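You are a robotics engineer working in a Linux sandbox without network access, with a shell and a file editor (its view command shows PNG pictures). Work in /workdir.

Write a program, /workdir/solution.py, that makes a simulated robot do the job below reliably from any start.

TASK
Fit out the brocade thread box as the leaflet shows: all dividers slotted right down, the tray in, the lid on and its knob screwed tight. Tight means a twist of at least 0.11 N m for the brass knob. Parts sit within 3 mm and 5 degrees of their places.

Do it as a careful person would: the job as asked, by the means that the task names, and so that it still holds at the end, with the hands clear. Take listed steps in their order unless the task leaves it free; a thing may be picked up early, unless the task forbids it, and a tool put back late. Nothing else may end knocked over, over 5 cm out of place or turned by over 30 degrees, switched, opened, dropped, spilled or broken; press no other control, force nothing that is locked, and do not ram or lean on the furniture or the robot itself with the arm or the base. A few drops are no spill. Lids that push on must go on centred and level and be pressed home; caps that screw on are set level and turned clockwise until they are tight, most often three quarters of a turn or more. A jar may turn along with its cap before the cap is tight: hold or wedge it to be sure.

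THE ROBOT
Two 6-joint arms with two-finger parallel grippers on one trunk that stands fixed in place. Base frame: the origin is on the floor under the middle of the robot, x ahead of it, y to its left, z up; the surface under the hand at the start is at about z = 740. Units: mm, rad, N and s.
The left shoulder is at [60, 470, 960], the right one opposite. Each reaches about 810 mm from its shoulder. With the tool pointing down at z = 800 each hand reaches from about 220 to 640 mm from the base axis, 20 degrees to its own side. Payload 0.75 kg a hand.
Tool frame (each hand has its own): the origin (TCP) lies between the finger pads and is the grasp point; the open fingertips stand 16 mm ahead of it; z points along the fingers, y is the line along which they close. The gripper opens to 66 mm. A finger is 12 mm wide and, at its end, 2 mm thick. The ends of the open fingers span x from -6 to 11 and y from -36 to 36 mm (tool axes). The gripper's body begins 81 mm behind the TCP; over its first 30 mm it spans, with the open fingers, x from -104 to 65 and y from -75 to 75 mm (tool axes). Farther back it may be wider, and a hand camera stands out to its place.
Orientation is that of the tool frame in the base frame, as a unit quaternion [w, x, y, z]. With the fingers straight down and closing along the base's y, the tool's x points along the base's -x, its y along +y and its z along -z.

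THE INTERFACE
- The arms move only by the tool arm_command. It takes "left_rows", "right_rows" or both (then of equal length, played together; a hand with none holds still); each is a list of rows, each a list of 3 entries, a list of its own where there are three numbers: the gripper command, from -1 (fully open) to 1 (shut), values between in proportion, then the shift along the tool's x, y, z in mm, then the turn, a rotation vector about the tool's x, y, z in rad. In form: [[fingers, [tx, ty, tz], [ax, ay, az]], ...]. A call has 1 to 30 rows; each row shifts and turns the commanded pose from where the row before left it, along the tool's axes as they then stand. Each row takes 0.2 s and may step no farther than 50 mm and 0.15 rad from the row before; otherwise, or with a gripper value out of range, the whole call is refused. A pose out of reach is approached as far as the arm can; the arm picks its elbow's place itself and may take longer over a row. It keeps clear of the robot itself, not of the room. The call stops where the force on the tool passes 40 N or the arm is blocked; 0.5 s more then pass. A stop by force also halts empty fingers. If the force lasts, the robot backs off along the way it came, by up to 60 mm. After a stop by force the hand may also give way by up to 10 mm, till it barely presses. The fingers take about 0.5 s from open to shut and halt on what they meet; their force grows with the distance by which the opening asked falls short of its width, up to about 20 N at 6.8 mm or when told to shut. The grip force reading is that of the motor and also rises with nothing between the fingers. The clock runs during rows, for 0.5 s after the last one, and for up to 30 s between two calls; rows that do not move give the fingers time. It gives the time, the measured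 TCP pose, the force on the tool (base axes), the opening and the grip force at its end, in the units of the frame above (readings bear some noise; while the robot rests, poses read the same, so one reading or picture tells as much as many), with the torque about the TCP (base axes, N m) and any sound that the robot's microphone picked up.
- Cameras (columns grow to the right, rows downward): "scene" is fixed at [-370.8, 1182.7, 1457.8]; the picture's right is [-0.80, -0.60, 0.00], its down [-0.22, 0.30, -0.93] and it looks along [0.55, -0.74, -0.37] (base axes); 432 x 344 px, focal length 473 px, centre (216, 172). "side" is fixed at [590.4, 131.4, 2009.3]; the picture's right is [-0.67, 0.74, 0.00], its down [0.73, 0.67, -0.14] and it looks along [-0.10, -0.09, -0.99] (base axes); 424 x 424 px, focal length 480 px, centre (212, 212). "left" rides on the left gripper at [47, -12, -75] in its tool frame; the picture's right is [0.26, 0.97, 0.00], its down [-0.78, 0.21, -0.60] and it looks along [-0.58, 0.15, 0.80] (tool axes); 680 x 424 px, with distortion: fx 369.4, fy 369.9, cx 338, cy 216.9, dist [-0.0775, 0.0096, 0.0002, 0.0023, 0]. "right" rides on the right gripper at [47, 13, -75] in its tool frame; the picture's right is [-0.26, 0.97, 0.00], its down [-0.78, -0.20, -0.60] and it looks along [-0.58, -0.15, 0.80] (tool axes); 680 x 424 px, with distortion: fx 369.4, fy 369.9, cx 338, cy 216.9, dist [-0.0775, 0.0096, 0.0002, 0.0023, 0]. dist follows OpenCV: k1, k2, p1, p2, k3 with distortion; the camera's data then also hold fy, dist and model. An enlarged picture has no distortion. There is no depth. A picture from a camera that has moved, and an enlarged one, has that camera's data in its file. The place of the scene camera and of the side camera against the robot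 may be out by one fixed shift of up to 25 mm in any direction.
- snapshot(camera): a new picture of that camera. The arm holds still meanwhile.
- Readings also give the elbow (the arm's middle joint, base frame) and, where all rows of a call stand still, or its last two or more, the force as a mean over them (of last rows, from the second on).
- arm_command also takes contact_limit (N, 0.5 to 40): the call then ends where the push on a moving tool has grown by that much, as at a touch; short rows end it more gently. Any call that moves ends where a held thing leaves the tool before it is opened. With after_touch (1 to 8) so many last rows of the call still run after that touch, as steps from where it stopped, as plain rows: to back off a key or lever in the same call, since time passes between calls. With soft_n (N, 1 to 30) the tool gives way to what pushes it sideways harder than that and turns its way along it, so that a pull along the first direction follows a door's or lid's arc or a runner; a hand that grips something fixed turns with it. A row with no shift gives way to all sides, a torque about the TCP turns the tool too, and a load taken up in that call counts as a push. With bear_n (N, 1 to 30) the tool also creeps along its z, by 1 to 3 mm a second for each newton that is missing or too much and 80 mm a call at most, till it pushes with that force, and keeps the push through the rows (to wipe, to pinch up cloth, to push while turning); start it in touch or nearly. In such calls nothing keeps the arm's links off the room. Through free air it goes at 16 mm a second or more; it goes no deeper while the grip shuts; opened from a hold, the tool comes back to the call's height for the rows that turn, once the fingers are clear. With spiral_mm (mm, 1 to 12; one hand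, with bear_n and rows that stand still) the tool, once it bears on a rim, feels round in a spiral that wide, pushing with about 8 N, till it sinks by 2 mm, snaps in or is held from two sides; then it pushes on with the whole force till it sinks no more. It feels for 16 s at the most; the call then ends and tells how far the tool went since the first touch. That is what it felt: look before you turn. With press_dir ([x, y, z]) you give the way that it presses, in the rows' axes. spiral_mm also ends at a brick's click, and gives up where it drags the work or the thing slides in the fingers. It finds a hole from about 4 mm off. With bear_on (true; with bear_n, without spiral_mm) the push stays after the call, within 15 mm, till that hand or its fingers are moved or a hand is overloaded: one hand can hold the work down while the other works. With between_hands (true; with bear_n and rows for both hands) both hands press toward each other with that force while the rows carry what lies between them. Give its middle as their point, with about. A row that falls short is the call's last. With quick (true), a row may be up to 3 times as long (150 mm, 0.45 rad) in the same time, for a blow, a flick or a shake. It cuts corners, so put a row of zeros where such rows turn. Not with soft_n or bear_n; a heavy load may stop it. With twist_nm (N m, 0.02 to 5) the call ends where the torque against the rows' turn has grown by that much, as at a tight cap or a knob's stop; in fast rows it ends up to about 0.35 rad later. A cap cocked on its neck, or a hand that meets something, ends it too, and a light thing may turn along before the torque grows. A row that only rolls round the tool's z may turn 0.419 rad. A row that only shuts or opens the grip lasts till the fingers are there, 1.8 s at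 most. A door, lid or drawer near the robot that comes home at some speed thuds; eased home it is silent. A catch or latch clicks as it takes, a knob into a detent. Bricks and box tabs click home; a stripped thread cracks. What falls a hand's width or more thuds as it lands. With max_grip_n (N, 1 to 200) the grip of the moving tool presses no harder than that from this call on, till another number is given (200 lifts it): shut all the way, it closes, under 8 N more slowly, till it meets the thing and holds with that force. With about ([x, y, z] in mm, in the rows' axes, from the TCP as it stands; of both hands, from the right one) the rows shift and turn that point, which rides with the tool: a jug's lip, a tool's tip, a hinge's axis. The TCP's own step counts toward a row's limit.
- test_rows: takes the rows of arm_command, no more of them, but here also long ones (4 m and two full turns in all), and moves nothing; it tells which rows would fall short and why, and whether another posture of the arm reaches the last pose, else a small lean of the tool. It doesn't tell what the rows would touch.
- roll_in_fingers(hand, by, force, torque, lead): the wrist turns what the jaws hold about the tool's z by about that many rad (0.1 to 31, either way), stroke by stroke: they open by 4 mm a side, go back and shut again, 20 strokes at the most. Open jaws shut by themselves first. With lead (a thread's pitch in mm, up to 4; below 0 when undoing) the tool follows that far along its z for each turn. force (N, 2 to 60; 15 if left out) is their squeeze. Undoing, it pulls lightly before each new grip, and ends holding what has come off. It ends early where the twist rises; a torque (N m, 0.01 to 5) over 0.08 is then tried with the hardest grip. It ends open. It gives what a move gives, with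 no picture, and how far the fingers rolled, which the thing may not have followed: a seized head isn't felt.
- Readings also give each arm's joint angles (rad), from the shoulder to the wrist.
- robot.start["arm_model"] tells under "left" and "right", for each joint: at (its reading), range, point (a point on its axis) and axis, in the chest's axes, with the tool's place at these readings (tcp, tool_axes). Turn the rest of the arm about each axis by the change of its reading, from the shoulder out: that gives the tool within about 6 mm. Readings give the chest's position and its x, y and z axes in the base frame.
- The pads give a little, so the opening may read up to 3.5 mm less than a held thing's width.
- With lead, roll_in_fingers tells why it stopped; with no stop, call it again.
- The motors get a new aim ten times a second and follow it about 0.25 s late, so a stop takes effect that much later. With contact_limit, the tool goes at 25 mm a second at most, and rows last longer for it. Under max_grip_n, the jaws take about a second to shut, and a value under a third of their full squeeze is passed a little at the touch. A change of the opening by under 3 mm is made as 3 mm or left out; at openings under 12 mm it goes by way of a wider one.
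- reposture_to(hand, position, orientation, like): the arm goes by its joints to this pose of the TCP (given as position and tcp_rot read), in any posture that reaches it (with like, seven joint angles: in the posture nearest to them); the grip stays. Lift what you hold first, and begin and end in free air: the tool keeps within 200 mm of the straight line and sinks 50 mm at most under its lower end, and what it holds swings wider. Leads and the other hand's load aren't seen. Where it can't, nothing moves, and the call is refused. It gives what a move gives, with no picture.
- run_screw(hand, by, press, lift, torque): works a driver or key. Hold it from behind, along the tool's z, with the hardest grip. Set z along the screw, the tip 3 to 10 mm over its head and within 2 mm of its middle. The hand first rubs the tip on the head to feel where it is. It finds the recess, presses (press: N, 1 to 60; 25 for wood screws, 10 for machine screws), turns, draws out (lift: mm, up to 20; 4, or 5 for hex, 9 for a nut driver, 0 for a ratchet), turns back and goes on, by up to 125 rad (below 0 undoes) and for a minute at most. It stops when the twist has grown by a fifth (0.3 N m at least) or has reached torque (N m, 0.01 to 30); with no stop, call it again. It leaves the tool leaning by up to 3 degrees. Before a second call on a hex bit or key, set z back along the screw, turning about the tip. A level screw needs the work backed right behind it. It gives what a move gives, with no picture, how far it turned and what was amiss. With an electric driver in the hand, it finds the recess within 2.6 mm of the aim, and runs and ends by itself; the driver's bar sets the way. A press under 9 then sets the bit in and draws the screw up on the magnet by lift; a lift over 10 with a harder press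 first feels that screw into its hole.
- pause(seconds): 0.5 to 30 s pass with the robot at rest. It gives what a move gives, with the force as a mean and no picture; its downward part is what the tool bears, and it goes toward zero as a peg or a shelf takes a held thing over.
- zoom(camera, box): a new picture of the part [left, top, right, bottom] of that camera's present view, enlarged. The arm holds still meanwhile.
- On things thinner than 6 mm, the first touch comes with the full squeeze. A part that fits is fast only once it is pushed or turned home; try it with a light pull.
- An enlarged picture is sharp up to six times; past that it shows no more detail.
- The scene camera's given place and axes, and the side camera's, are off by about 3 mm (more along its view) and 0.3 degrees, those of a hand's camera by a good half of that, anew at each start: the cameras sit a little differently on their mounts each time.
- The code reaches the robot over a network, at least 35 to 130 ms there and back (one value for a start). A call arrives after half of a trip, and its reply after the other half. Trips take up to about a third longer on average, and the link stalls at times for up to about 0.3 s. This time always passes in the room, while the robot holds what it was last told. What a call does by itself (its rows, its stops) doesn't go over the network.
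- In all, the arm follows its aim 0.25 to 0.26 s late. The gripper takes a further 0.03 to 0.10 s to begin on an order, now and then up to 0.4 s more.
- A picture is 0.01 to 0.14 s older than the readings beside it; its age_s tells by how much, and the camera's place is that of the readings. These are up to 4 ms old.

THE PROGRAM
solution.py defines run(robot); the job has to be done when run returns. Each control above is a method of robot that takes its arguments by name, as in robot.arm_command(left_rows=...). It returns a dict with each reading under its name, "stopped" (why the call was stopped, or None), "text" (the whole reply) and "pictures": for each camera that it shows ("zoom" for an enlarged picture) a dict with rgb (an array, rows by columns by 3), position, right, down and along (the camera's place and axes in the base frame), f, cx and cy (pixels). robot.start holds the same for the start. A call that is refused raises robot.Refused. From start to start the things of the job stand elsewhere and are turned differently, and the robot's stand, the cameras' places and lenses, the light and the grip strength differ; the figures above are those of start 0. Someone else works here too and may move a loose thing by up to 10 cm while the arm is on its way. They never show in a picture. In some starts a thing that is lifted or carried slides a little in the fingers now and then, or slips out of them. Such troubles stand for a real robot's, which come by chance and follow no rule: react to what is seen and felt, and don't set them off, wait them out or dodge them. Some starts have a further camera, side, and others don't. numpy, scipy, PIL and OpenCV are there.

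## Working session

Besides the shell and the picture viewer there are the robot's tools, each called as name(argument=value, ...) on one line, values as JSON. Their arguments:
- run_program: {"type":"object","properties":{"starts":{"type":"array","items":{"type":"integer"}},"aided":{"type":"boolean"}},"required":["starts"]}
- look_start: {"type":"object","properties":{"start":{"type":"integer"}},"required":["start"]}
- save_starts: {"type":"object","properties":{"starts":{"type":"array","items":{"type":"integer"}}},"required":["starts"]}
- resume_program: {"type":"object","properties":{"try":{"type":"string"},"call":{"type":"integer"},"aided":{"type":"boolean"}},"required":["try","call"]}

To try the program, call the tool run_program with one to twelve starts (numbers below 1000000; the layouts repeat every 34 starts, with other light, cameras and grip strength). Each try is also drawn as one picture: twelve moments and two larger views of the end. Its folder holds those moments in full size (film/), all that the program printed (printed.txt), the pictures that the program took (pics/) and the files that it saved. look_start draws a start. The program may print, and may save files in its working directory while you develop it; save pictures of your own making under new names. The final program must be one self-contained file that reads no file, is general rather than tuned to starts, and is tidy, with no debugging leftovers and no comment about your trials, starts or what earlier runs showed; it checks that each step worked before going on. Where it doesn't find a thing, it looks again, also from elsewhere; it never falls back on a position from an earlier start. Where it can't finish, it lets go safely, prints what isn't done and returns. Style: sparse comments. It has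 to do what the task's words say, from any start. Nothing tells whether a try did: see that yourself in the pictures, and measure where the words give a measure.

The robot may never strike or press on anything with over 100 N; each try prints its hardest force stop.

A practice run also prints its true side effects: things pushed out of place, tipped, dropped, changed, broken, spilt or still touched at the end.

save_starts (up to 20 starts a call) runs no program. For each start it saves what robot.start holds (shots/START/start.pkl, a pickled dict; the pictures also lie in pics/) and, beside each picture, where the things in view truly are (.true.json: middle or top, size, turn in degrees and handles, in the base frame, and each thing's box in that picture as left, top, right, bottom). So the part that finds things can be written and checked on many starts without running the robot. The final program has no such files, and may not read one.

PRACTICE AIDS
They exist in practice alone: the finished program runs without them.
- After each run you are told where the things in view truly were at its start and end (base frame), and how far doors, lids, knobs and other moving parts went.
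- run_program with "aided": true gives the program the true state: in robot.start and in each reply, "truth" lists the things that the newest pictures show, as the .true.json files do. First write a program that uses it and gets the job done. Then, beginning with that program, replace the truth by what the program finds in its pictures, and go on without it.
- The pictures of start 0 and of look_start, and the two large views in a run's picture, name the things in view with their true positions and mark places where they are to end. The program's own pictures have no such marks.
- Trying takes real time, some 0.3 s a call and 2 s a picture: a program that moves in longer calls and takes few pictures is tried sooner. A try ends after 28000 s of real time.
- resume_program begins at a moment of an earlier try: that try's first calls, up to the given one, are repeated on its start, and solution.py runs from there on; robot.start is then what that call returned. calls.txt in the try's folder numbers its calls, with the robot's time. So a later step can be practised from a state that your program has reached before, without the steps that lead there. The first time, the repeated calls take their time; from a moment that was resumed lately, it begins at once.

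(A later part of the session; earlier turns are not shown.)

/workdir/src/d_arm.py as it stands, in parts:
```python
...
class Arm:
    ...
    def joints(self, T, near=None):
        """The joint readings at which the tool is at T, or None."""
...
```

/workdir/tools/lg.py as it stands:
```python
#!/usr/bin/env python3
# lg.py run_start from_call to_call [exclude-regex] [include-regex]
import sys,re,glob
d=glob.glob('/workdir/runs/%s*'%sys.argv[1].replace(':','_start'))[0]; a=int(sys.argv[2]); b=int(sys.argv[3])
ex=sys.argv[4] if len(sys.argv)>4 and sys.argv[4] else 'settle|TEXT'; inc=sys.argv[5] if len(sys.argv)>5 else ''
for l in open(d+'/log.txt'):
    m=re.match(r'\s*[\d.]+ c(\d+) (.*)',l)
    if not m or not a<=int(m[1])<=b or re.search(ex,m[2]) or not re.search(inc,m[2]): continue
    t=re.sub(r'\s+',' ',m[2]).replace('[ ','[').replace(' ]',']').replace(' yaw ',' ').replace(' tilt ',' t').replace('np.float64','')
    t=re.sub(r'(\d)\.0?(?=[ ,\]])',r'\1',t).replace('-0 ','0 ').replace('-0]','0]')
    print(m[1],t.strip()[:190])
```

run_program(starts=[148,149,150,151,152,153,154,155], aided=true)

```text
start 148: the program ran to its end; ended at 1459 s after 712 calls; force stops 0; side effects: none; picture: runs/043_start148/film.png
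truly, at the start (base frame, mm): low divider middle [365.0, 300.0, 757.0], turned -90.0 degrees; cross divider middle [405.0, 300.0, 766.0], turned -90.0 degrees; low divider middle [445.0, 300.0, 757.0], turned -90.0 degrees; cross divider middle [485.0, 300.0, 766.0], turned -90.0 degrees; long divider middle [525.0, 300.0, 766.0], turned -90.0 degrees; low divider middle [565.0, 300.0, 757.0], turned -90.0 degrees; cross divider middle [605.0, 300.0, 766.0], turned -90.0 degrees; long divider middle [645.0, 300.0, 766.0], turned -90.0 degrees; lift-out tray middle [389.0, -263.0, 759.0], turned 112.0 degrees; brocade lid middle [595.0, -220.0, 768.0], turned -92.0 degrees; brass knob middle [349.0, -36.0, 755.0], turned 112.0 degrees; brocade thread box middle [525.0, 40.0, 785.0], turned -90.0 degrees; cartonnage board middle [505.0, 40.0, 749.0], turned -90.0 degrees
truly, at the end (base frame, mm): low divider middle [352.0, -46.0, 804.0], turned 160.0 degrees; cross divider middle [352.0, -47.0, 770.0], turned 161.0 degrees; low divider middle [368.0, -2.0, 804.0], turned -20.0 degrees; cross divider middle [368.0, -3.0, 770.0], turned -19.0 degrees; long divider middle [348.0, 5.0, 770.0], turned -110.0 degrees; low divider middle [383.0, 42.0, 804.0], turned -20.0 degrees; cross divider middle [384.0, 42.0, 770.0], turned -19.0 degrees; long divider middle [388.0, -9.0, 770.0], turned -110.0 degrees; lift-out tray middle [368.0, -2.0, 803.0], turned 70.0 degrees; brocade lid middle [368.0, -3.0, 828.0], turned -110.0 degrees; brass knob middle [368.0, -3.0, 838.0], turned -43.0 degrees
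All parts are fitted and the knob is tight.

start 149: the program ran to its end; ended at 974 s after 488 calls; force stops 0; side effects: none; picture: runs/043_start149/film.png
truly, at the start (base frame, mm): low divider middle [465.0, 300.0, 757.0], turned -90.0 degrees; cross divider middle [505.0, 300.0, 766.0], turned -90.0 degrees; low divider middle [545.0, 300.0, 757.0], turned -90.0 degrees; cross divider middle [585.0, 300.0, 766.0], turned -90.0 degrees; long divider middle [625.0, 300.0, 766.0], turned -90.0 degrees; low divider middle [665.0, 300.0, 757.0], turned -90.0 degrees; cross divider middle [705.0, 300.0, 766.0], turned -90.0 degrees; long divider middle [745.0, 300.0, 766.0], turned -90.0 degrees; lift-out tray middle [505.0, -284.0, 759.0], turned -113.0 degrees; brocade lid middle [695.0, -220.0, 768.0], turned -92.0 degrees; brass knob middle [425.0, 10.0, 755.0], turned -135.0 degrees; brocade thread box middle [625.0, 40.0, 785.0], turned -90.0 degrees; cartonnage board middle [605.0, 40.0, 749.0], turned -90.0 degrees
truly, at the end (base frame, mm): low divider middle [467.0, 310.0, 757.0], turned -91.0 degrees; cross divider middle [458.0, -53.0, 770.0], turned 155.0 degrees; low divider middle [547.0, 309.0, 757.0], turned -91.0 degrees; cross divider middle [477.0, -11.0, 770.0], turned -25.0 degrees; long divider middle [458.0, -2.0, 770.0], turned -115.0 degrees; low divider middle [667.0, 308.0, 757.0], turned -91.0 degrees; cross divider middle [497.0, 31.0, 770.0], turned -25.0 degrees; long divider middle [497.0, -20.0, 770.0], turned -115.0 degrees; lift-out tray middle [478.0, -12.0, 803.0], turned -115.0 degrees; brocade lid middle [691.0, -212.0, 768.0], turned -92.0 degrees; brass knob middle [472.0, 188.0, 755.0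], turned -98.0 degrees
Stopped: the tray was not found
Not fitted: tray, low, low, low, lid, knob

start 150: the program ran to its end; ended at 1476 s after 754 calls; force stops 0; side effects: none; picture: runs/043_start150/film.png
truly, at the start (base frame, mm): low divider middle [465.0, 300.0, 757.0], turned -90.0 degrees; cross divider middle [505.0, 300.0, 766.0], turned -90.0 degrees; low divider middle [545.0, 300.0, 757.0], turned -90.0 degrees; cross divider middle [585.0, 300.0, 766.0], turned -90.0 degrees; long divider middle [625.0, 300.0, 766.0], turned -90.0 degrees; low divider middle [665.0, 300.0, 757.0], turned -90.0 degrees; cross divider middle [705.0, 300.0, 766.0], turned -90.0 degrees; long divider middle [745.0, 300.0, 766.0], turned -90.0 degrees; lift-out tray middle [492.0, -235.0, 759.0], turned 88.0 degrees; brocade lid middle [695.0, -220.0, 768.0], turned -92.0 degrees; brass knob middle [459.0, -69.0, 755.0], turned -18.0 degrees; brocade thread box middle [625.0, 40.0, 785.0], turned -90.0 degrees; cartonnage board middle [605.0, 40.0, 749.0], turned -90.0 degrees
truly, at the end (base frame, mm): low divider middle [454.0, 52.0, 804.0], turned -16.0 degrees; cross divider middle [454.0, 51.0, 770.0], turned -17.0 degrees; low divider middle [467.0, 96.0, 805.0], turned -16.0 degrees; cross divider middle [467.0, 96.0, 770.0], turned -16.0 degrees; long divider middle [446.0, 102.0, 770.0], turned -106.0 degrees; low divider middle [481.0, 142.0, 805.0], turned -14.0 degrees; cross divider middle [480.0, 141.0, 770.0], turned -16.0 degrees; long divider middle [488.0, 90.0, 770.0], turned -106.0 degrees; lift-out tray middle [468.0, 96.0, 803.0], turned 74.0 degrees; brocade lid middle [467.0, 95.0, 828.0], turned -106.0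 degrees; brass knob middle [467.0, 95.0, 838.0], turned 90.0 degrees
All parts are fitted and the knob is tight.

start 151: the program ran to its end; ended at 1581 s after 816 calls; force stops 0; side effects: none; picture: runs/043_start151/film.png
truly, at the start (base frame, mm): low divider middle [465.0, 300.0, 757.0], turned -90.0 degrees; cross divider middle [505.0, 300.0, 766.0], turned -90.0 degrees; low divider middle [545.0, 300.0, 757.0], turned -90.0 degrees; cross divider middle [585.0, 300.0, 766.0], turned -90.0 degrees; long divider middle [625.0, 300.0, 766.0], turned -90.0 degrees; low divider middle [665.0, 300.0, 757.0], turned -90.0 degrees; cross divider middle [705.0, 300.0, 766.0], turned -90.0 degrees; long divider middle [745.0, 300.0, 766.0], turned -90.0 degrees; lift-out tray middle [495.0, -316.0, 759.0], turned 90.0 degrees; brocade lid middle [695.0, -220.0, 768.0], turned -92.0 degrees; brass knob middle [453.0, -65.0, 755.0], turned 70.0 degrees; brocade thread box middle [625.0, 40.0, 785.0], turned -90.0 degrees; cartonnage board middle [605.0, 40.0, 749.0], turned -90.0 degrees
truly, at the end (base frame, mm): low divider middle [458.0, 40.0, 804.0], turned -12.0 degrees; cross divider middle [458.0, 40.0, 770.0], turned -12.0 degrees; low divider middle [469.0, 86.0, 805.0], turned -13.0 degrees; cross divider middle [468.0, 85.0, 770.0], turned -13.0 degrees; long divider middle [447.0, 90.0, 770.0], turned -103.0 degrees; low divider middle [479.0, 132.0, 804.0], turned -13.0 degrees; cross divider middle [478.0, 131.0, 770.0], turned -12.0 degrees; long divider middle [489.0, 81.0, 770.0], turned -102.0 degrees; lift-out tray middle [469.0, 86.0, 803.0], turned 78.0 degrees; brocade lid middle [468.0, 86.0, 828.0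], turned -103.0 degrees; brass knob middle [468.0, 86.0, 838.0], turned -148.0 degrees
All parts are fitted and the knob is tight.

start 152: the program ran to its end; ended at 1407 s after 681 calls; force stops 0; side effects: none; picture: runs/043_start152/film.png
truly, at the start (base frame, mm): low divider middle [415.0, 250.0, 757.0], turned -90.0 degrees; cross divider middle [455.0, 250.0, 766.0], turned -90.0 degrees; low divider middle [495.0, 250.0, 757.0], turned -90.0 degrees; cross divider middle [535.0, 250.0, 766.0], turned -90.0 degrees; long divider middle [575.0, 250.0, 766.0], turned -90.0 degrees; low divider middle [615.0, 250.0, 757.0], turned -90.0 degrees; cross divider middle [655.0, 250.0, 766.0], turned -90.0 degrees; long divider middle [695.0, 250.0, 766.0], turned -90.0 degrees; lift-out tray middle [448.0, -307.0, 759.0], turned 66.0 degrees; brocade lid middle [645.0, -270.0, 768.0], turned -92.0 degrees; brass knob middle [402.0, -36.0, 755.0], turned -104.0 degrees; brocade thread box middle [575.0, -10.0, 785.0], turned -90.0 degrees; cartonnage board middle [555.0, -10.0, 749.0], turned -90.0 degrees
truly, at the end (base frame, mm): low divider middle [418.0, -9.0, 805.0], turned -27.0 degrees; cross divider middle [418.0, -10.0, 770.0], turned -28.0 degrees; low divider middle [439.0, 32.0, 804.0], turned -27.0 degrees; cross divider middle [439.0, 32.0, 770.0], turned -28.0 degrees; long divider middle [420.0, 42.0, 770.0], turned -117.0 degrees; low divider middle [461.0, 74.0, 804.0], turned -26.0 degrees; cross divider middle [461.0, 74.0, 770.0], turned -28.0 degrees; long divider middle [458.0, 22.0, 770.0], turned -117.0 degrees; lift-out tray middle [439.0, 33.0, 803.0], turned 63.0 degrees; brocade lid middle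 [439.0, 32.0, 828.0], turned -118.0 degrees; brass knob middle [439.0, 32.0, 838.0], turned 104.0 degrees
All parts are fitted and the knob is tight.

start 153: the program ran to its end; ended at 1831 s after 956 calls; force stops 0; side effects: none; picture: runs/043_start153/film.png
truly, at the start (base frame, mm): low divider middle [415.0, 350.0, 757.0], turned -90.0 degrees; cross divider middle [455.0, 350.0, 766.0], turned -90.0 degrees; low divider middle [495.0, 350.0, 757.0], turned -90.0 degrees; cross divider middle [535.0, 350.0, 766.0], turned -90.0 degrees; long divider middle [575.0, 350.0, 766.0], turned -90.0 degrees; low divider middle [615.0, 350.0, 757.0], turned -90.0 degrees; cross divider middle [655.0, 350.0, 766.0], turned -90.0 degrees; long divider middle [695.0, 350.0, 766.0], turned -90.0 degrees; lift-out tray middle [451.0, -165.0, 759.0], turned -176.0 degrees; brocade lid middle [645.0, -170.0, 768.0], turned -92.0 degrees; brass knob middle [393.0, 8.0, 755.0], turned 88.0 degrees; brocade thread box middle [575.0, 90.0, 785.0], turned -90.0 degrees; cartonnage board middle [555.0, 90.0, 749.0], turned -90.0 degrees
truly, at the end (base frame, mm): low divider middle [404.0, 4.0, 804.0], turned 156.0 degrees; cross divider middle [405.0, 4.0, 770.0], turned 156.0 degrees; low divider middle [423.0, 46.0, 805.0], turned -24.0 degrees; cross divider middle [424.0, 47.0, 770.0], turned -24.0 degrees; long divider middle [404.0, 56.0, 770.0], turned -114.0 degrees; low divider middle [441.0, 90.0, 805.0], turned -24.0 degrees; cross divider middle [442.0, 90.0, 770.0], turned -24.0 degrees; long divider middle [443.0, 38.0, 770.0], turned -114.0 degrees; lift-out tray middle [423.0, 47.0, 803.0], turned -114.0 degrees; brocade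 lid middle [424.0, 47.0, 828.0], turned -114.0 degrees; brass knob middle [424.0, 47.0, 838.0], turned -99.0 degrees
All parts are fitted and the knob is tight.

start 154: the program ran to its end; ended at 1395 s after 689 calls; force stops 0; side effects: none; picture: runs/043_start154/film.png
truly, at the start (base frame, mm): low divider middle [365.0, 300.0, 757.0], turned -90.0 degrees; cross divider middle [405.0, 300.0, 766.0], turned -90.0 degrees; low divider middle [445.0, 300.0, 757.0], turned -90.0 degrees; cross divider middle [485.0, 300.0, 766.0], turned -90.0 degrees; long divider middle [525.0, 300.0, 766.0], turned -90.0 degrees; low divider middle [565.0, 300.0, 757.0], turned -90.0 degrees; cross divider middle [605.0, 300.0, 766.0], turned -90.0 degrees; long divider middle [645.0, 300.0, 766.0], turned -90.0 degrees; lift-out tray middle [401.0, -206.0, 759.0], turned 76.0 degrees; brocade lid middle [595.0, -220.0, 768.0], turned -92.0 degrees; brass knob middle [358.0, -42.0, 755.0], turned -19.0 degrees; brocade thread box middle [525.0, 40.0, 785.0], turned -90.0 degrees; cartonnage board middle [505.0, 40.0, 749.0], turned -90.0 degrees
truly, at the end (base frame, mm): low divider middle [372.0, -29.0, 804.0], turned 167.0 degrees; cross divider middle [371.0, -29.0, 770.0], turned 167.0 degrees; low divider middle [382.0, 17.0, 805.0], turned -13.0 degrees; cross divider middle [381.0, 17.0, 770.0], turned -13.0 degrees; long divider middle [360.0, 21.0, 770.0], turned -103.0 degrees; low divider middle [392.0, 62.0, 804.0], turned -13.0 degrees; cross divider middle [391.0, 62.0, 770.0], turned -13.0 degrees; long divider middle [402.0, 11.0, 770.0], turned -103.0 degrees; lift-out tray middle [382.0, 16.0, 803.0], turned 77.0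 degrees; brocade lid middle [382.0, 16.0, 828.0], turned -103.0 degrees; brass knob middle [382.0, 16.0, 838.0], turned -169.0 degrees
All parts are fitted and the knob is tight.

start 155: the program ran to its end; ended at 1529 s after 764 calls; force stops 0; side effects: none; picture: runs/043_start155/film.png
truly, at the start (base frame, mm): low divider middle [365.0, 300.0, 757.0], turned -90.0 degrees; cross divider middle [405.0, 300.0, 766.0], turned -90.0 degrees; low divider middle [445.0, 300.0, 757.0], turned -90.0 degrees; cross divider middle [485.0, 300.0, 766.0], turned -90.0 degrees; long divider middle [525.0, 300.0, 766.0], turned -90.0 degrees; low divider middle [565.0, 300.0, 757.0], turned -90.0 degrees; cross divider middle [605.0, 300.0, 766.0], turned -90.0 degrees; long divider middle [645.0, 300.0, 766.0], turned -90.0 degrees; lift-out tray middle [402.0, -247.0, 759.0], turned -11.0 degrees; brocade lid middle [595.0, -220.0, 768.0], turned -92.0 degrees; brass knob middle [363.0, -25.0, 755.0], turned -70.0 degrees; brocade thread box middle [525.0, 40.0, 785.0], turned -90.0 degrees; cartonnage board middle [505.0, 40.0, 749.0], turned -90.0 degrees
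truly, at the end (base frame, mm): low divider middle [366.0, -20.0, 804.0], turned -25.0 degrees; cross divider middle [366.0, -21.0, 770.0], turned -25.0 degrees; low divider middle [386.0, 23.0, 805.0], turned -25.0 degrees; cross divider middle [386.0, 22.0, 770.0], turned -25.0 degrees; long divider middle [367.0, 31.0, 770.0], turned -115.0 degrees; low divider middle [406.0, 65.0, 805.0], turned -25.0 degrees; cross divider middle [406.0, 65.0, 770.0], turned -25.0 degrees; long divider middle [406.0, 13.0, 770.0], turned -115.0 degrees; lift-out tray middle [386.0, 22.0, 803.0], turned 65.0 degrees; brocade lid middle [387.0, 21.0, 828.0], turned -115.0 degrees; brass knob middle [387.0, 21.0, 838.0], turned -121.0 degrees
All parts are fitted and the knob is tight.
```

```bash
cd /workdir && cp -r src src_v7; for s in 148 149 150 151 152 153 154 155; do echo == $s; python3 tools/lg.py 043:$s 0 2000 'zzzz' 'LOST|KNOB down|tug|tighten|LID\?|held again|TIDY|stroke True' | sed 's/array//g' | cut -c1-150; done; python3 tools/lg.py 043:149 0 2000 'settle|TEXT' | awk '/===== tray/{f=1} f' | head -30 | cut -c1-170
```

```text
== 148
553 LID? [0.8 1.2] [350.9 5.8 744.8] 68.1 t0 [350.9 5.8 744.8] 68.1 t0.0
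614 KNOB down [-0.1 -0.2 6] t0.4 [-3.1 3.1 -3.6] 24.5 true (([0, 0, 16]), 0, [352, 9, 828], 0)
619 tug 175 lift 0.7 [-0.02 0.07 0.11] [1.2 -0.5 -3.3]
666 stroke True 24.2 -0.16 [-0.8 1.3 0.2] [-2 -1.7 21.2]
683 tighten [0.01, 0.01, 0.07] [0.19 0.13 -0.02 0.11 0.15 0.21 0.18 0.21]
695 LID? [1.7 1.2] [350.5 8 744.9] 72.9 t0 [350.5 8 744.9] 72.9 t0.0
== 149
396 LOST a part slipped out of the right hand
== 150
590 LID? [1.6 0.8] [407 79.4 742.8] 88 t0 [406.4 78.4 743.1] 88.3 t0.0
654 KNOB down [0 0.4 5.4] t0.4 [-0.7 0.4 -0.3] 24.2 true (([0, 0, 16]), 0, [398, 83, 828], 0)
659 tug 180 lift 1.5 [0.2 0.34 0.49] [-0.6 1.4 -1.8]
705 stroke True 24.2 -0.12 [0.8 -1.8 -1.1] [-0.8 -0.8 20.3]
723 tighten [0.02, 0, -0.01] [0.14 0.13 0.21 0.19 0.17 0.19 0.3]
736 LID? [0.9 2.3] [406.7 77.6 744.1] 83.8 t0 [408.1 79.2 742.5] 83.6 t0.0
== 151
528 LID? [0.6 2] [402.4 55.9 746.3] 88.4 t0 [403.4 54.4 745.2] 88.8 t0.0
590 KNOB down [0.1 0.1 7.2] t0.4 [-0.3 -0.6 0.1] 24.2 true (([0, 0, 17]), 0, [404, 56, 828], 0)
595 tug 187 lift 5.3 [0.93 1.07 1.15] [-1.3 1.4 -1.8]
605 KNOB down [0.9 -0.6 8.3] t0.4 [-2.4 2.3 -0.9] 24.2 true (([1, 0, 19]), 1, [404, 56, 828], 0)
610 tug 187 lift 6 [0.85 0.97 1.07] [0.8 -1.5 -1.4]
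653 KNOB down [0.9 -0.1 8.7] t0.3 [-1.1 2 -0.6] 24.2 true (([1, 0, 19]), 1, [404, 56, 828], 0)
658 tug 188 lift 5.1 [0.96 0.99 1.02] [-1.9 1.1 -2.4]
670 KNOB down [-1.4 0.7 6.3] t0.2 [-1.2 -0.2 -2.8] 24.2 true (([0, 0, 16]), 0, [402, 57, 829], 0)
675 tug 187 lift 5 [0.62 0.76 0.98] [-0.3 0.8 -1.7]
722 KNOB down [0.1 -0.7 6.3] t0.5 [1.8 -1.8 -1.5] 24.2 true (([0, 0, 16]), 0, [402, 57, 828], 0)
727 tug 185 lift 0.4 [-0.01 0.02 0.06] [3.7 -5.2 -3.3]
771 stroke True 24.4 -0.13 [0.8 -1.5 0.4] [-1 -0.1 19.8]
786 tighten [0.03, 0.02, -0.04] [0.14 0.17 0.17 0.18 0.18 0.3]
799 LID? [0.5 0.6] [402.5 54.7 746.6] 87.5 t0 [402 55.7 747.1] 87.4 t0.0
== 152
523 LID? [0 -1.6] [391.4 43.3 745.7] 71.8 t0 [391.4 43.3 745.7] 71.8 t0.0
580 KNOB down [0.7 -0.4 6.2] t0 [-0.3 0.3 0.6] 25.1 true (([0, 0, 16]), 0, [386, 44, 828], 0)
585 tug 180 lift 3.8 [-0.13 0.08 0.12] [0.9 -1.6 -1.7]
632 stroke True 24.5 -0.13 [1.5 -2 -0.1] [-1.4 -1.8 21.2]
651 tighten [0.02, 0, 0] [0.01 0.09 0.12 0.16 0.15 0.18 0.16 0.19 0.18]
663 LID? [1.6 -0.7] [389.3 45 744.8] 67.4 t0 [389.3 45 744.8] 67.4 t0.0
== 153
535 LID? [1.8 3.9] [389.4 44.2 743.1] 70.5 t0 [389.4 44.2 743.1] 70.5 t0.0
601 KNOB down [1.1 -2.3 8.8] t0.7 [-0.9 1.3 0] 24.4 true (([1, -2, 19]), 1, [386, 44, 828], 0)
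606 tug 178 lift 6.9 [0.98 1.04 1.1] [-1.1 1.1 -1.5]
618 KNOB down [0.2 -0.8 6] t0.2 [1.3 -1.7 -0.4] 24.4 true (([0, 0, 17]), 0, [387, 44, 828], 0)
623 tug 182 lift 3.7 [0.9 0.94 0.97] [1.9 -1.8 -1.2]
665 KNOB down [0.3 -1.3 7.6] t0.6 [-1.5 1.6 -0.7] 24.2 true (([-1, 0, 18]), 0, [387, 43, 828], 0)
670 tug 178 lift 4.9 [0.9 1 1.15] [0 0.2 -1.4]
680 KNOB down [-0.4 0 8.6] t0.4 [-1.4 3.6 -0.2] 24.2 true (([0, 0, 19]), 0, [386, 44, 828], 0)
685 tug 181 lift 7.4 [0.97 1.12 1.21] [2.1 -2.3 0]
726 KNOB down [0.2 -2.1 8.2] t0.5 [1.7 -1.5 -0.6] 24.2 true (([1, 0, 17]), 0, [386, 44, 828], 0)
731 tug 181 lift 5.9 [0.92 1.01 1.09] [-1.3 1.7 -1.7]
739 KNOB down [1.4 -1 9.3] t0.7 [-3.3 3.2 -1.4] 24.2 true (([2, 1, 19]), 0, [386, 44, 828], 0)
744 tug 180 lift 6.4 [0.88 1.04 1.08] [0.6 -1.4 -0.8]
791 KNOB down [-0.7 1.1 6.5] t0.1 [-2.4 4.1 -1.4] 24.2 true (([-1, 0, 17]), 0, [386, 45, 828], 0)
796 tug 182 lift 5.9 [0.91 0.96 1.09] [0.5 -0.3 -0.9]
805 KNOB down [1.9 -2.3 8.1] t0.6 [-3.7 3.3 -0.1] 24.2 true (([2, -3, 19]), 3, [386, 45, 828], 0)
810 tug 181 lift 5 [1 1.02 1.04] [-3.2 3.2 -1.5]
857 KNOB down [0.3 0.5 6.2] t0.3 [1.9 -1.1 -1] 24.2 true (([0, 0, 16]), 0, [386, 45, 828], 0)
862 tug 180 lift 2.2 [0.1 0.44 0.68] [1.1 -1.5 -1.5]
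908 stroke True 24.4 -0.19 [-1.1 2.4 -0.2] [-0.8 -0.3 19.9]
926 tighten [0.01, -0.02, 0.04] [0.1 0 0.14 0.16 0.19 0.19 0.19 0.26]
938 LID? [1.5 1.8] [387.1 48.2 744.8] 71.8 t0 [387.1 48.2 744.8] 71.8 t0.0
== 154
526 LID? [0.8 0.5] [356.9 34.5 743.6] 79.3 t0 [356.3 33.3 745] 79.1 t0.0
587 KNOB down [1.1 -1.2 6.2] t0.3 [1.7 -3 0.7] 24.6 true (([0, 0, 16]), 0, [359, 33, 828], 0)
592 tug 184 lift 2 [-0.1 0.09 0.11] [2.9 -3.9 -1.7]
637 stroke True 25.1 -0.13 [0.5 -0.3 -0.4] [-0.4 -1.3 21.8]
660 tighten [0, 0, 0.03] [0.19 0.16 0.09 0.09 0.01 0.09 0.13 0.12 0.2 0.18 0.19 0.15]
673 LID? [0 1.5] [356.5 32.4 744.2] 78.9 t0 [358.4 33.7 744.4] 78.9 t0.0
== 155
528 LID? [0.5 1.2] [386.8 25.1 745.5] 66.6 t0 [386.8 25.1 745.5] 66.6 t0.0
591 KNOB down [1.2 -0.8 8.6] t0.6 [-2.9 3.4 -0.9] 25 true (([2, -1, 19]), 0, [386, 21, 828], 0)
596 tug 187 lift 4.6 [0.93 1.01 1.1] [0.3 -0.5 -1.2]
608 KNOB down [2.2 -1.8 7.9] t0.6 [2.4 -3 1.8] 25 true (([3, -2, 19]), 1, [386, 21, 828], 0)
613 tug 185 lift 9.2 [0.94 1 1.07] [0 -0.1 -0.6]
657 KNOB down [0.3 -1.5 8.5] t0.3 [-2 1.2 -0.3] 24.6 true (([0, -1, 19]), 1, [386, 20, 828], 0)
662 tug 184 lift 5 [0.95 1 1.06] [-1.5 2.8 -1.3]
673 KNOB down [0 0.9 5.7] t0.2 [1.5 -2.7 -0.6] 24.6 true (([0, 0, 16]), 0, [386, 21, 828], 0)
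678 tug 185 lift 5.6 [-0.05 -0.01 0.03] [3 -4.8 -2.5]
733 stroke True 24.3 -0.15 [1.8 -2.4 -0.5] [-0.9 -0.7 22]
751 tighten [0, 0.01, -0.05] [0.12 0.18 0.16 0.17 0.2 0.21 0.3]
763 LID? [1.2 1.6] [386 26.6 744.9] 65.3 t0 [386 26.6 744.9] 65.3 t0.0
359 ===== tray right cost 10.3 lean 18
364 fit v071 tray 0.67/361/491 [455.2 -217.3 743.2] 74 t0.1 step [0.9 -1.2 -1.4] [0.1 0 -0.2] true [459, -218] 746 -106 0
367 fit v072 tray 0.62/157/219 [454.9 -217.5 744] 74 t0.1 step [0.8 0.3 -0.7] [0 0 0] true [459, -218] 746 -106 0
372 at grasp [-1 -1.2 -0.7] [-0.1 -0.1 -0.2]
374 fit v073 tray 0.47/32/51 [454.4 -217.8 743.9] 74.3 t0.1 step [0 0.3 -0.7] [-0.1 0 0.3] true [459, -218] 746 -106 0
375 shut 2.6 [0.9 0.1 0.5]
376 lift 2.6 [0.9 0.8 0.7] [-0.1 0 0.1] [-0.2 0 -1.4]
381 fit v074 box 0.85/219/227 [399 42.2 744.8] 72.6 t0.2 step [0.6 0.8 0] [0 0 -0.2] true [404, 41] 746 -108 0
381 fit v074 tray 0.52/214/351 [403 39.9 859.3] 72.3 t1 step [1.4 -0.6 -2.6] [-0.4 -0.1 -0.1] true [406, 40] 860 -108 1
381 fit v074 tray 0.53/214/351 [403.2 39.8 859.2] 72.3 t1 step [1.3 -0.8 -2.8] [-0.5 -0.1 -0.1] true [406, 40] 860 -108 1
381 hover [-0.8 -4.2 70.5] [-1.1 0.4 -0.2] [-2.6 -4.1 -1] 2.6
384 fit v075 box 0.84/201/207 [399.1 41.5 745.3] 72.6 t0.1 step [-0.6 -0.3 0.5] [0 0.1 0] true [404, 41] 746 -108 0
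384 fit v075 tray 0.54/227/352 [404.1 43.1 844] 72.7 t8.5 step [-0.9 -0.1 0.4] [-0.2 0.2 0.1] true [406, 43] 830 -107 8
384 fit v075 tray 0.55/231/352 [404.2 43 843.9] 72.7 t8.5 step [-0.9 -0.2 0.3] [-0.2 0.2 0] true [406, 43] 830 -107 8
387 dipped [3.2 -2.7 38.8] [-6.9 -4.5 -0.1] [1.7 2.2 -1.4] 2.6
395 fit v076 box 0.78/172/194 [397.6 40.2 744.8] 72.1 t0.1 step [-1.7 1 -0.5] [-0.1 -0.1 -0.5] true [403, 39] 746 -108 0
395 fit v076 tray 0.50/209/351 [395.1 39.6 818.6] 72.4 t3.1 step [0.1 0.9 1.2] [2.7 0.8 0.3] true [400, 39] 817 -108 3
395 fit v076 tray 0.50/209/351 [395.1 39.6 818.6] 72.4 t3.1 step [0.1 1 1.2] [2.7 0.8 0.3] true [400, 39] 817 -108 3
395 level seen [-1.3 2.2 29.7] [3.1 0.2 0.3] [0.6 0.2 3.4] 2.6
396 LOST a part slipped out of the right hand
403 fit v077 tray 0.07/6/80 [422.3 33.9 744.3] 72.7 t0.2 step [4.4 -1 -0.3] [0 -0.2 0.7] true [405, 40] 790 -108 0
403 fit v077 tray 0.15/38/144 [416.1 39.4 739] 74.2 t1.9 step [30 0.2 -5.7] [0.1 -1.9 -3.8] true [405, 40] 790 -108 0
403 fit v077 tray 0.39/186/366 [644 -118.4 746.2] 95.3 t0.7 step [1.2 -4.2 1.6] [0.4 0.6 -0.7] true [405, 40] 790 -108 0
403 fit v077 tray 0.01/1/83 [416.1 -2.1 743.6] 71.6 t0.5 step [9.4 -3.3 -1] [-0.1 -0.5 -0.4] true [405, 40] 790 -108 0
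403 fit v077 tray 0.08/24/249 [361.6 45 747] 74.8 t0.5 step [-4.3 -3.1 2.4] [-0.3 0.3 2.8] true [405, 40] 790 -108 0
403 fit v077 tray 0.37/167/357 [643.6 -118.2 744.8] 94.9 t0.8 step [21.3 -5.9 0.2] [-0.6 -0.5 -1.1] true [405, 40] 790 -108 0
403 fit v077 tray 0.11/20/111 [412.4 33.9 741.7] 71.7 t0.6 step [-0.4 8.5 -2.9] [0.6 0.2 11.7] true [405, 40] 790 -108 0
403 fit v077 tray 0.38/169/365 [640.9 -116.7 747.6] 94.7 t0.7 step [14.4 -9.4 3] [-0.6 -0.3 10.7] true [405, 40] 790 -108 0
407 fit v078 tray 0.19/49/187 [407.2 62.9 745] 72.1 t0.2 step [1.9 3.6 0.4] [0.1 -0.1 0.1] true [405, 40] 790 -108 0
407 fit v078 tray 0.36/126/276 [404 60.8 770.6] 71.4 t3.2 step [21 2.6 26] [0.6 -3.1 -0.6] true [405, 40] 790 -108 0
```

```bash
cd /workdir && cat > tools/tilts.py <<'EOF'
import sys,glob,pickle
for d in sorted(sum([glob.glob('/workdir/runs/%s_*'%a) for a in sys.argv[1:]],[])):
    last={}
    for f in sorted(glob.glob(d+'/v*.pkl')):
        t=pickle.load(open(f,'rb'))['truth'] or []
        for k in ('long','cross','low','lift','brocade lid','brass'):
            x=[a for a in t if a['name'].startswith(k)]
            if len(x)>=len(last.get(k,[])) and x: last[k]=x
    print(d[-12:], {k:[a['tilt'] for a in v] for k,v in last.items()})
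EOF
python3 tools/tilts.py 038 043; python3 - <<'EOF'
import pickle,glob
t=pickle.load(open(sorted(glob.glob('/workdir/runs/043_start150/v*.pkl'))[-1],'rb'))['truth']
for a in t[:3]: print(a)
EOF
python3 tools/lg.py 043:149 384 397 'zzz' | cut -c1-150; python3 - <<'EOF'
import pickle,numpy as np
J=pickle.load(open('/workdir/runs/043_start149/joints.pkl','rb'))
EOF
sed -n 394,398p runs/043_start149/calls.txt
```

```text
038_start140 {'long': [0, 0], 'cross': [0, 0, 0], 'low': [0, 0, 3], 'lift': [0], 'brocade lid': [0], 'brass': [0]}
038_start141 {'long': [0, 0], 'cross': [0, 0, 0], 'low': [0, 4, 0], 'lift': [0], 'brocade lid': [0], 'brass': [90]}
038_start142 {'long': [0, 0], 'cross': [0, 0, 0], 'low': [6, 0, 0], 'lift': [0], 'brocade lid': [0], 'brass': [90]}
038_start143 {'long': [0, 0], 'cross': [0, 0, 0], 'low': [0, 0, 0], 'lift': [0], 'brocade lid': [0], 'brass': [0]}
038_start144 {'long': [0, 0], 'cross': [0, 0, 0], 'low': [2, 0, 7], 'lift': [0], 'brocade lid': [0], 'brass': [0]}
038_start145 {'long': [0, 0], 'cross': [0, 0, 0], 'low': [0, 1, 4], 'lift': [0], 'brocade lid': [0], 'brass': [0]}
038_start146 {'long': [0, 0], 'cross': [0, 0, 0], 'low': [0, 0, 2], 'lift': [0], 'brocade lid': [0], 'brass': [0]}
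038_start147 {'long': [0, 0], 'cross': [0, 0, 0], 'low': [0, 4, 4], 'lift': [0], 'brocade lid': [0], 'brass': [0]}
043_start148 {'long': [0, 0], 'cross': [0, 0, 0], 'low': [0, 0, 0], 'lift': [0], 'brocade lid': [0], 'brass': [0]}
043_start149 {'long': [0, 0], 'cross': [0, 1, 0], 'low': [8, 8, 8], 'lift': [0], 'brocade lid': [0], 'brass': [0]}
043_start150 {'long': [0, 0], 'cross': [0, 0, 0], 'low': [0, 3, 6], 'lift': [0], 'brocade lid': [0], 'brass': [0]}
043_start151 {'long': [0, 0], 'cross': [0, 0, 0], 'low': [0, 0, 0], 'lift': [0], 'brocade lid': [0], 'brass': [0]}
043_start152 {'long': [0, 0], 'cross': [0, 0, 0], 'low': [7, 0, 0], 'lift': [0], 'brocade lid': [0], 'brass': [0]}
043_start153 {'long': [0, 0], 'cross': [0, 0, 0], 'low': [0, 1, 3], 'lift': [0], 'brocade lid': [0], 'brass': [0]}
043_start154 {'long': [0, 0], 'cross': [0, 0, 0], 'low': [0, 1, 0], 'lift': [0], 'brocade lid': [0], 'brass': [0]}
043_start155 {'long': [0, 0], 'cross': [0, 0, 0], 'low': [0, 2, 4], 'lift': [0], 'brocade lid': [0], 'brass': [0]}
{'name': 'low divider', 'centre': [395.0, 37.0, 804.0], 'size': [121.0, 3.0, 22.0], 'yaw': -5.0, 'tilt': 0, 'foot_top_z': [793.0, 815.0]}
{'name': 'cross divider', 'centre': [395.0, 37.0, 770.0], 'size': [129.0, 3.0, 40.0], 'yaw': -6.0, 'tilt': 0, 'foot_top_z': [750.0, 790.0]}
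{'name': 'low divider', 'centre': [400.0, 84.0, 805.0], 'size': [121.0, 3.0, 22.0], 'yaw': -6.0, 'tilt': 3, 'foot_top_z': [793.0, 816.0]}
384 fit v075 box 0.84/201/207 [399.1 41.5 745.3] 72.6 t0.1 step [-0.6 -0.3 0.5] [0 0.1 0] true [404, 41] 746 -108 0
384 fit v075 tray 0.54/227/352 [404.1 43.1 844] 72.7 t8.5 step [-0.9 -0.1 0.4] [-0.2 0.2 0.1] true [406, 43] 830 -107 8
384 fit v075 tray 0.55/231/352 [404.2 43 843.9] 72.7 t8.5 step [-0.9 -0.2 0.3] [-0.2 0.2 0] true [406, 43] 830 -107 8
385 settle 0 [-1 -1.8 -1.5] [-0.2 0.1 -0.1] [-0.9 -0.4 -1.4]
386 settle 1 [0.3 1 -1.8] [0.1 -0.1 0] [1.4 2.6 -1.7]
387 settle 2 [-0.3 0.6 -1.1] [-0.2 0.1 -0.1] [1.7 2.2 -1.4]
387 dipped [3.2 -2.7 38.8] [-6.9 -4.5 -0.1] [1.7 2.2 -1.4] 2.6
388 settle 0 [-0.1 -0.8 0.2] [-0.1 0 -0.3] [0.8 0.8 -1.9]
389 settle 0 [-0.1 0.6 0.2] [-0.1 0.1 0.2] [-0.3 -0.8 -1.2]
390 settle 0 [1.6 -0.2 2.9] [-0.1 -0.3 0] [2.7 1.5 -0.7]
391 settle 1 [1.5 0 0.6] [0 -0.1 -0.1] [1.2 2 0.1]
392 settle 0 [1.2 -1 4.2] [0 -0.5 -0.6] [1.8 2.4 3.4]
393 settle 1 [0.8 -1 3.1] [0.2 -0.6 -0.5] [-0.7 0.7 4]
395 fit v076 box 0.78/172/194 [397.6 40.2 744.8] 72.1 t0.1 step [-1.7 1 -0.5] [-0.1 -0.1 -0.5] true [403, 39] 746 -108 0
395 fit v076 tray 0.50/209/351 [395.1 39.6 818.6] 72.4 t3.1 step [0.1 0.9 1.2] [2.7 0.8 0.3] true [400, 39] 817 -108 3
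395 fit v076 tray 0.50/209/351 [395.1 39.6 818.6] 72.4 t3.1 step [0.1 1 1.2] [2.7 0.8 0.3] true [400, 39] 817 -108 3
395 level seen [-1.3 2.2 29.7] [3.1 0.2 0.3] [0.6 0.2 3.4] 2.6
396 LOST a part slipped out of the right hand
394 782.2 s pause
395 782.2 s zoom
396 786.4 s arm_command
397 787.8 s arm_command
398 789.3 s arm_command
```

```bash
cd /workdir && for d in runs/03[238]_* runs/043_*; do echo $(basename $d) $(grep -h -B1 "level seen" $d/log.txt | sed -E 's/.*true/true/; s/.*level seen//; s/ +/ /g; s/\[ /[/g; s/\.0//g' | tr '\n' ' ') "| down" $(awk '/level seen/{f=1} f&&/ down /{print; exit}' $d/log.txt | sed -E 's/.*down//; s/ +/ /g'); done | grep true | cut -c1-190
```

```text
033_start104 true [403, 46] 812 -106 2 [-0.7 0.5 25.5] [0.2 2.1 -0. ] [-2.3 -2.8 -1.7] 2.7 | down [-0. 0.5 3.4] [ 0. -0. 0.2] [ 0.7 1.1 -1.5] 2.7
033_start109 true [347, -2] 817 65 1 [-0.7 -0.9 27.4] [0.1 0.6 -0.3] [-2. -4.3 -1.5] 2.6 | down [-0.4 -0.7 2.8] [ 0.1 -0.1 -0. ] [ 0.1 -0.8 -1.3] 2.6
038_start140 true [333, 19] 814 -96 2 [-1. 0.2 26.7] [0.5 1.7 0. ] [2.1 3.9 -0.7] 2.7 | down [-0.2 -0. 0.9] [0.2 0.1 0. ] [-0.4 0.5 -2.1] 2.7
038_start141 true [381, 72] 815 -95 0 [-0.7 -0.3 25.4] [0.1 -0.3 0.1] [0. -0.4 -0.7] 2.9 | down [-0.5 -0.3 2.4] [0.2 0.1 0.2] [-1.2 -3.7 -2. ] 2.9
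038_start142 true [377, 26] 808 72 5 [-0.8 0.1 25.7] [-0.1 5.3 -0.2] [2.6 3. -0.8] 2.7 | down [0.4 1.3 4.7] [ 0. -0.2 0.2] [ 1.5 2.3 -1.4] 2.7
038_start144 true [358, -4] 812 -106 2 [-1.2 0.2 23.9] [0.1 1.7 0.1] [-0.4 -2.3 -1.7] 2.5 | down [0.3 0.1 4.8] [0.1 0. 0. ] [-0.7 -3.5 -1.2] 2.5
038_start145 true [346, -10] 816 -114 1 [-0.3 0.5 26.7] [0.4 0.7 -0. ] [-1.3 -3.6 -1.4] 2.5 | down [1.4 0.1 4.5] [-0.2 -0.3 -0.1] [ 1.1 2.5 -1.4] 2.5
038_start146 true [345, 3] 812 -116 3 [-0.4 0.3 26.3] [0.4 2.7 -0. ] [1.6 2.4 -1.2] 2.7 | down [0.9 0.4 3.8] [-0. -0.2 0.1] [ 1.7 4.2 -1.2] 2.7
038_start147 true [386, 33] 814 66 1 [-0.3 -0.8 24.6] [0. -0.6 -0. ] [2.9 4.9 -0.3] 2.6 | down [ 1.2 -0. 7.4] [ 0. -0.1 0.1] [ 0.7 -0.6 -0.2] 2.6
043_start148 true [349, 8] 815 69 2 [0. 0.5 27.3] [-0.1 -1.4 0.1] [-1.7 -2.2 -2.1] 2.6 | down [1.9 0.2 7.1] [-0. -0.5 0.1] [0.7 1.3 0.1] 2.6
043_start149 true [400, 39] 817 -108 3 [-1.3 2.2 29.7] [3.1 0.2 0.3] [0.6 0.2 3.4] 2.6 | down
043_start150 true [397, 83] 813 89 2 [-0.2 0.3 26.4] [-1. 1.7 -0. ] [-1.9 -1.9 -1.5] 2.2 | down [ 1. -0.9 6.6] [-0.1 -0.1 0. ] [ 0.4 0.6 -0.5] 2.2
043_start151 true [403, 56] 811 89 3 [-0.8 -0.3 25.9] [0. 3.4 0.3] [1.9 0.6 -0.8] 2.6 | down [1. 0.1 5.9] [-0.2 -0.2 0.3] [ 2.7 3.8 -1.1] 2.6
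043_start152 true [385, 41] 814 72 2 [-1.6 -1.2 26.5] [-0. 2.1 -0.1] [-2.4 -3.3 -2.2] 2.8 | down [0.8 0.2 3.4] [ 0. -0.1 0. ] [-0.8 -0.8 -2.2] 2.8
043_start153 true [386, 41] 814 -109 1 [1. 1.6 24.6] [0.1 -0.9 0. ] [-1.6 -2.5 -1. ] 2.5 | down [-1. 1. 4.3] [-0. 0.2 -0.3] [ 0.7 3.6 -1.1] 2.5
043_start154 true [359, 33] 812 80 3 [-1.7 -1. 25.3] [0.1 2.7 0. ] [0.3 0.6 -1.3] 2.7 | down [0.4 0.1 4.4] [-0.1 -0.2 0. ] [ 1. 1.4 -0.5] 2.7
043_start155 true [384, 21] 816 67 0 [0.7 0.4 25.3] [-0.1 -0.3 -0.1] [2.3 3.7 -0.9] 2.6 | down [ 0.9 -0.3 3.7] [0.1 0. 0. ] [ 0.4 -0.6 -2.2] 2.6
```

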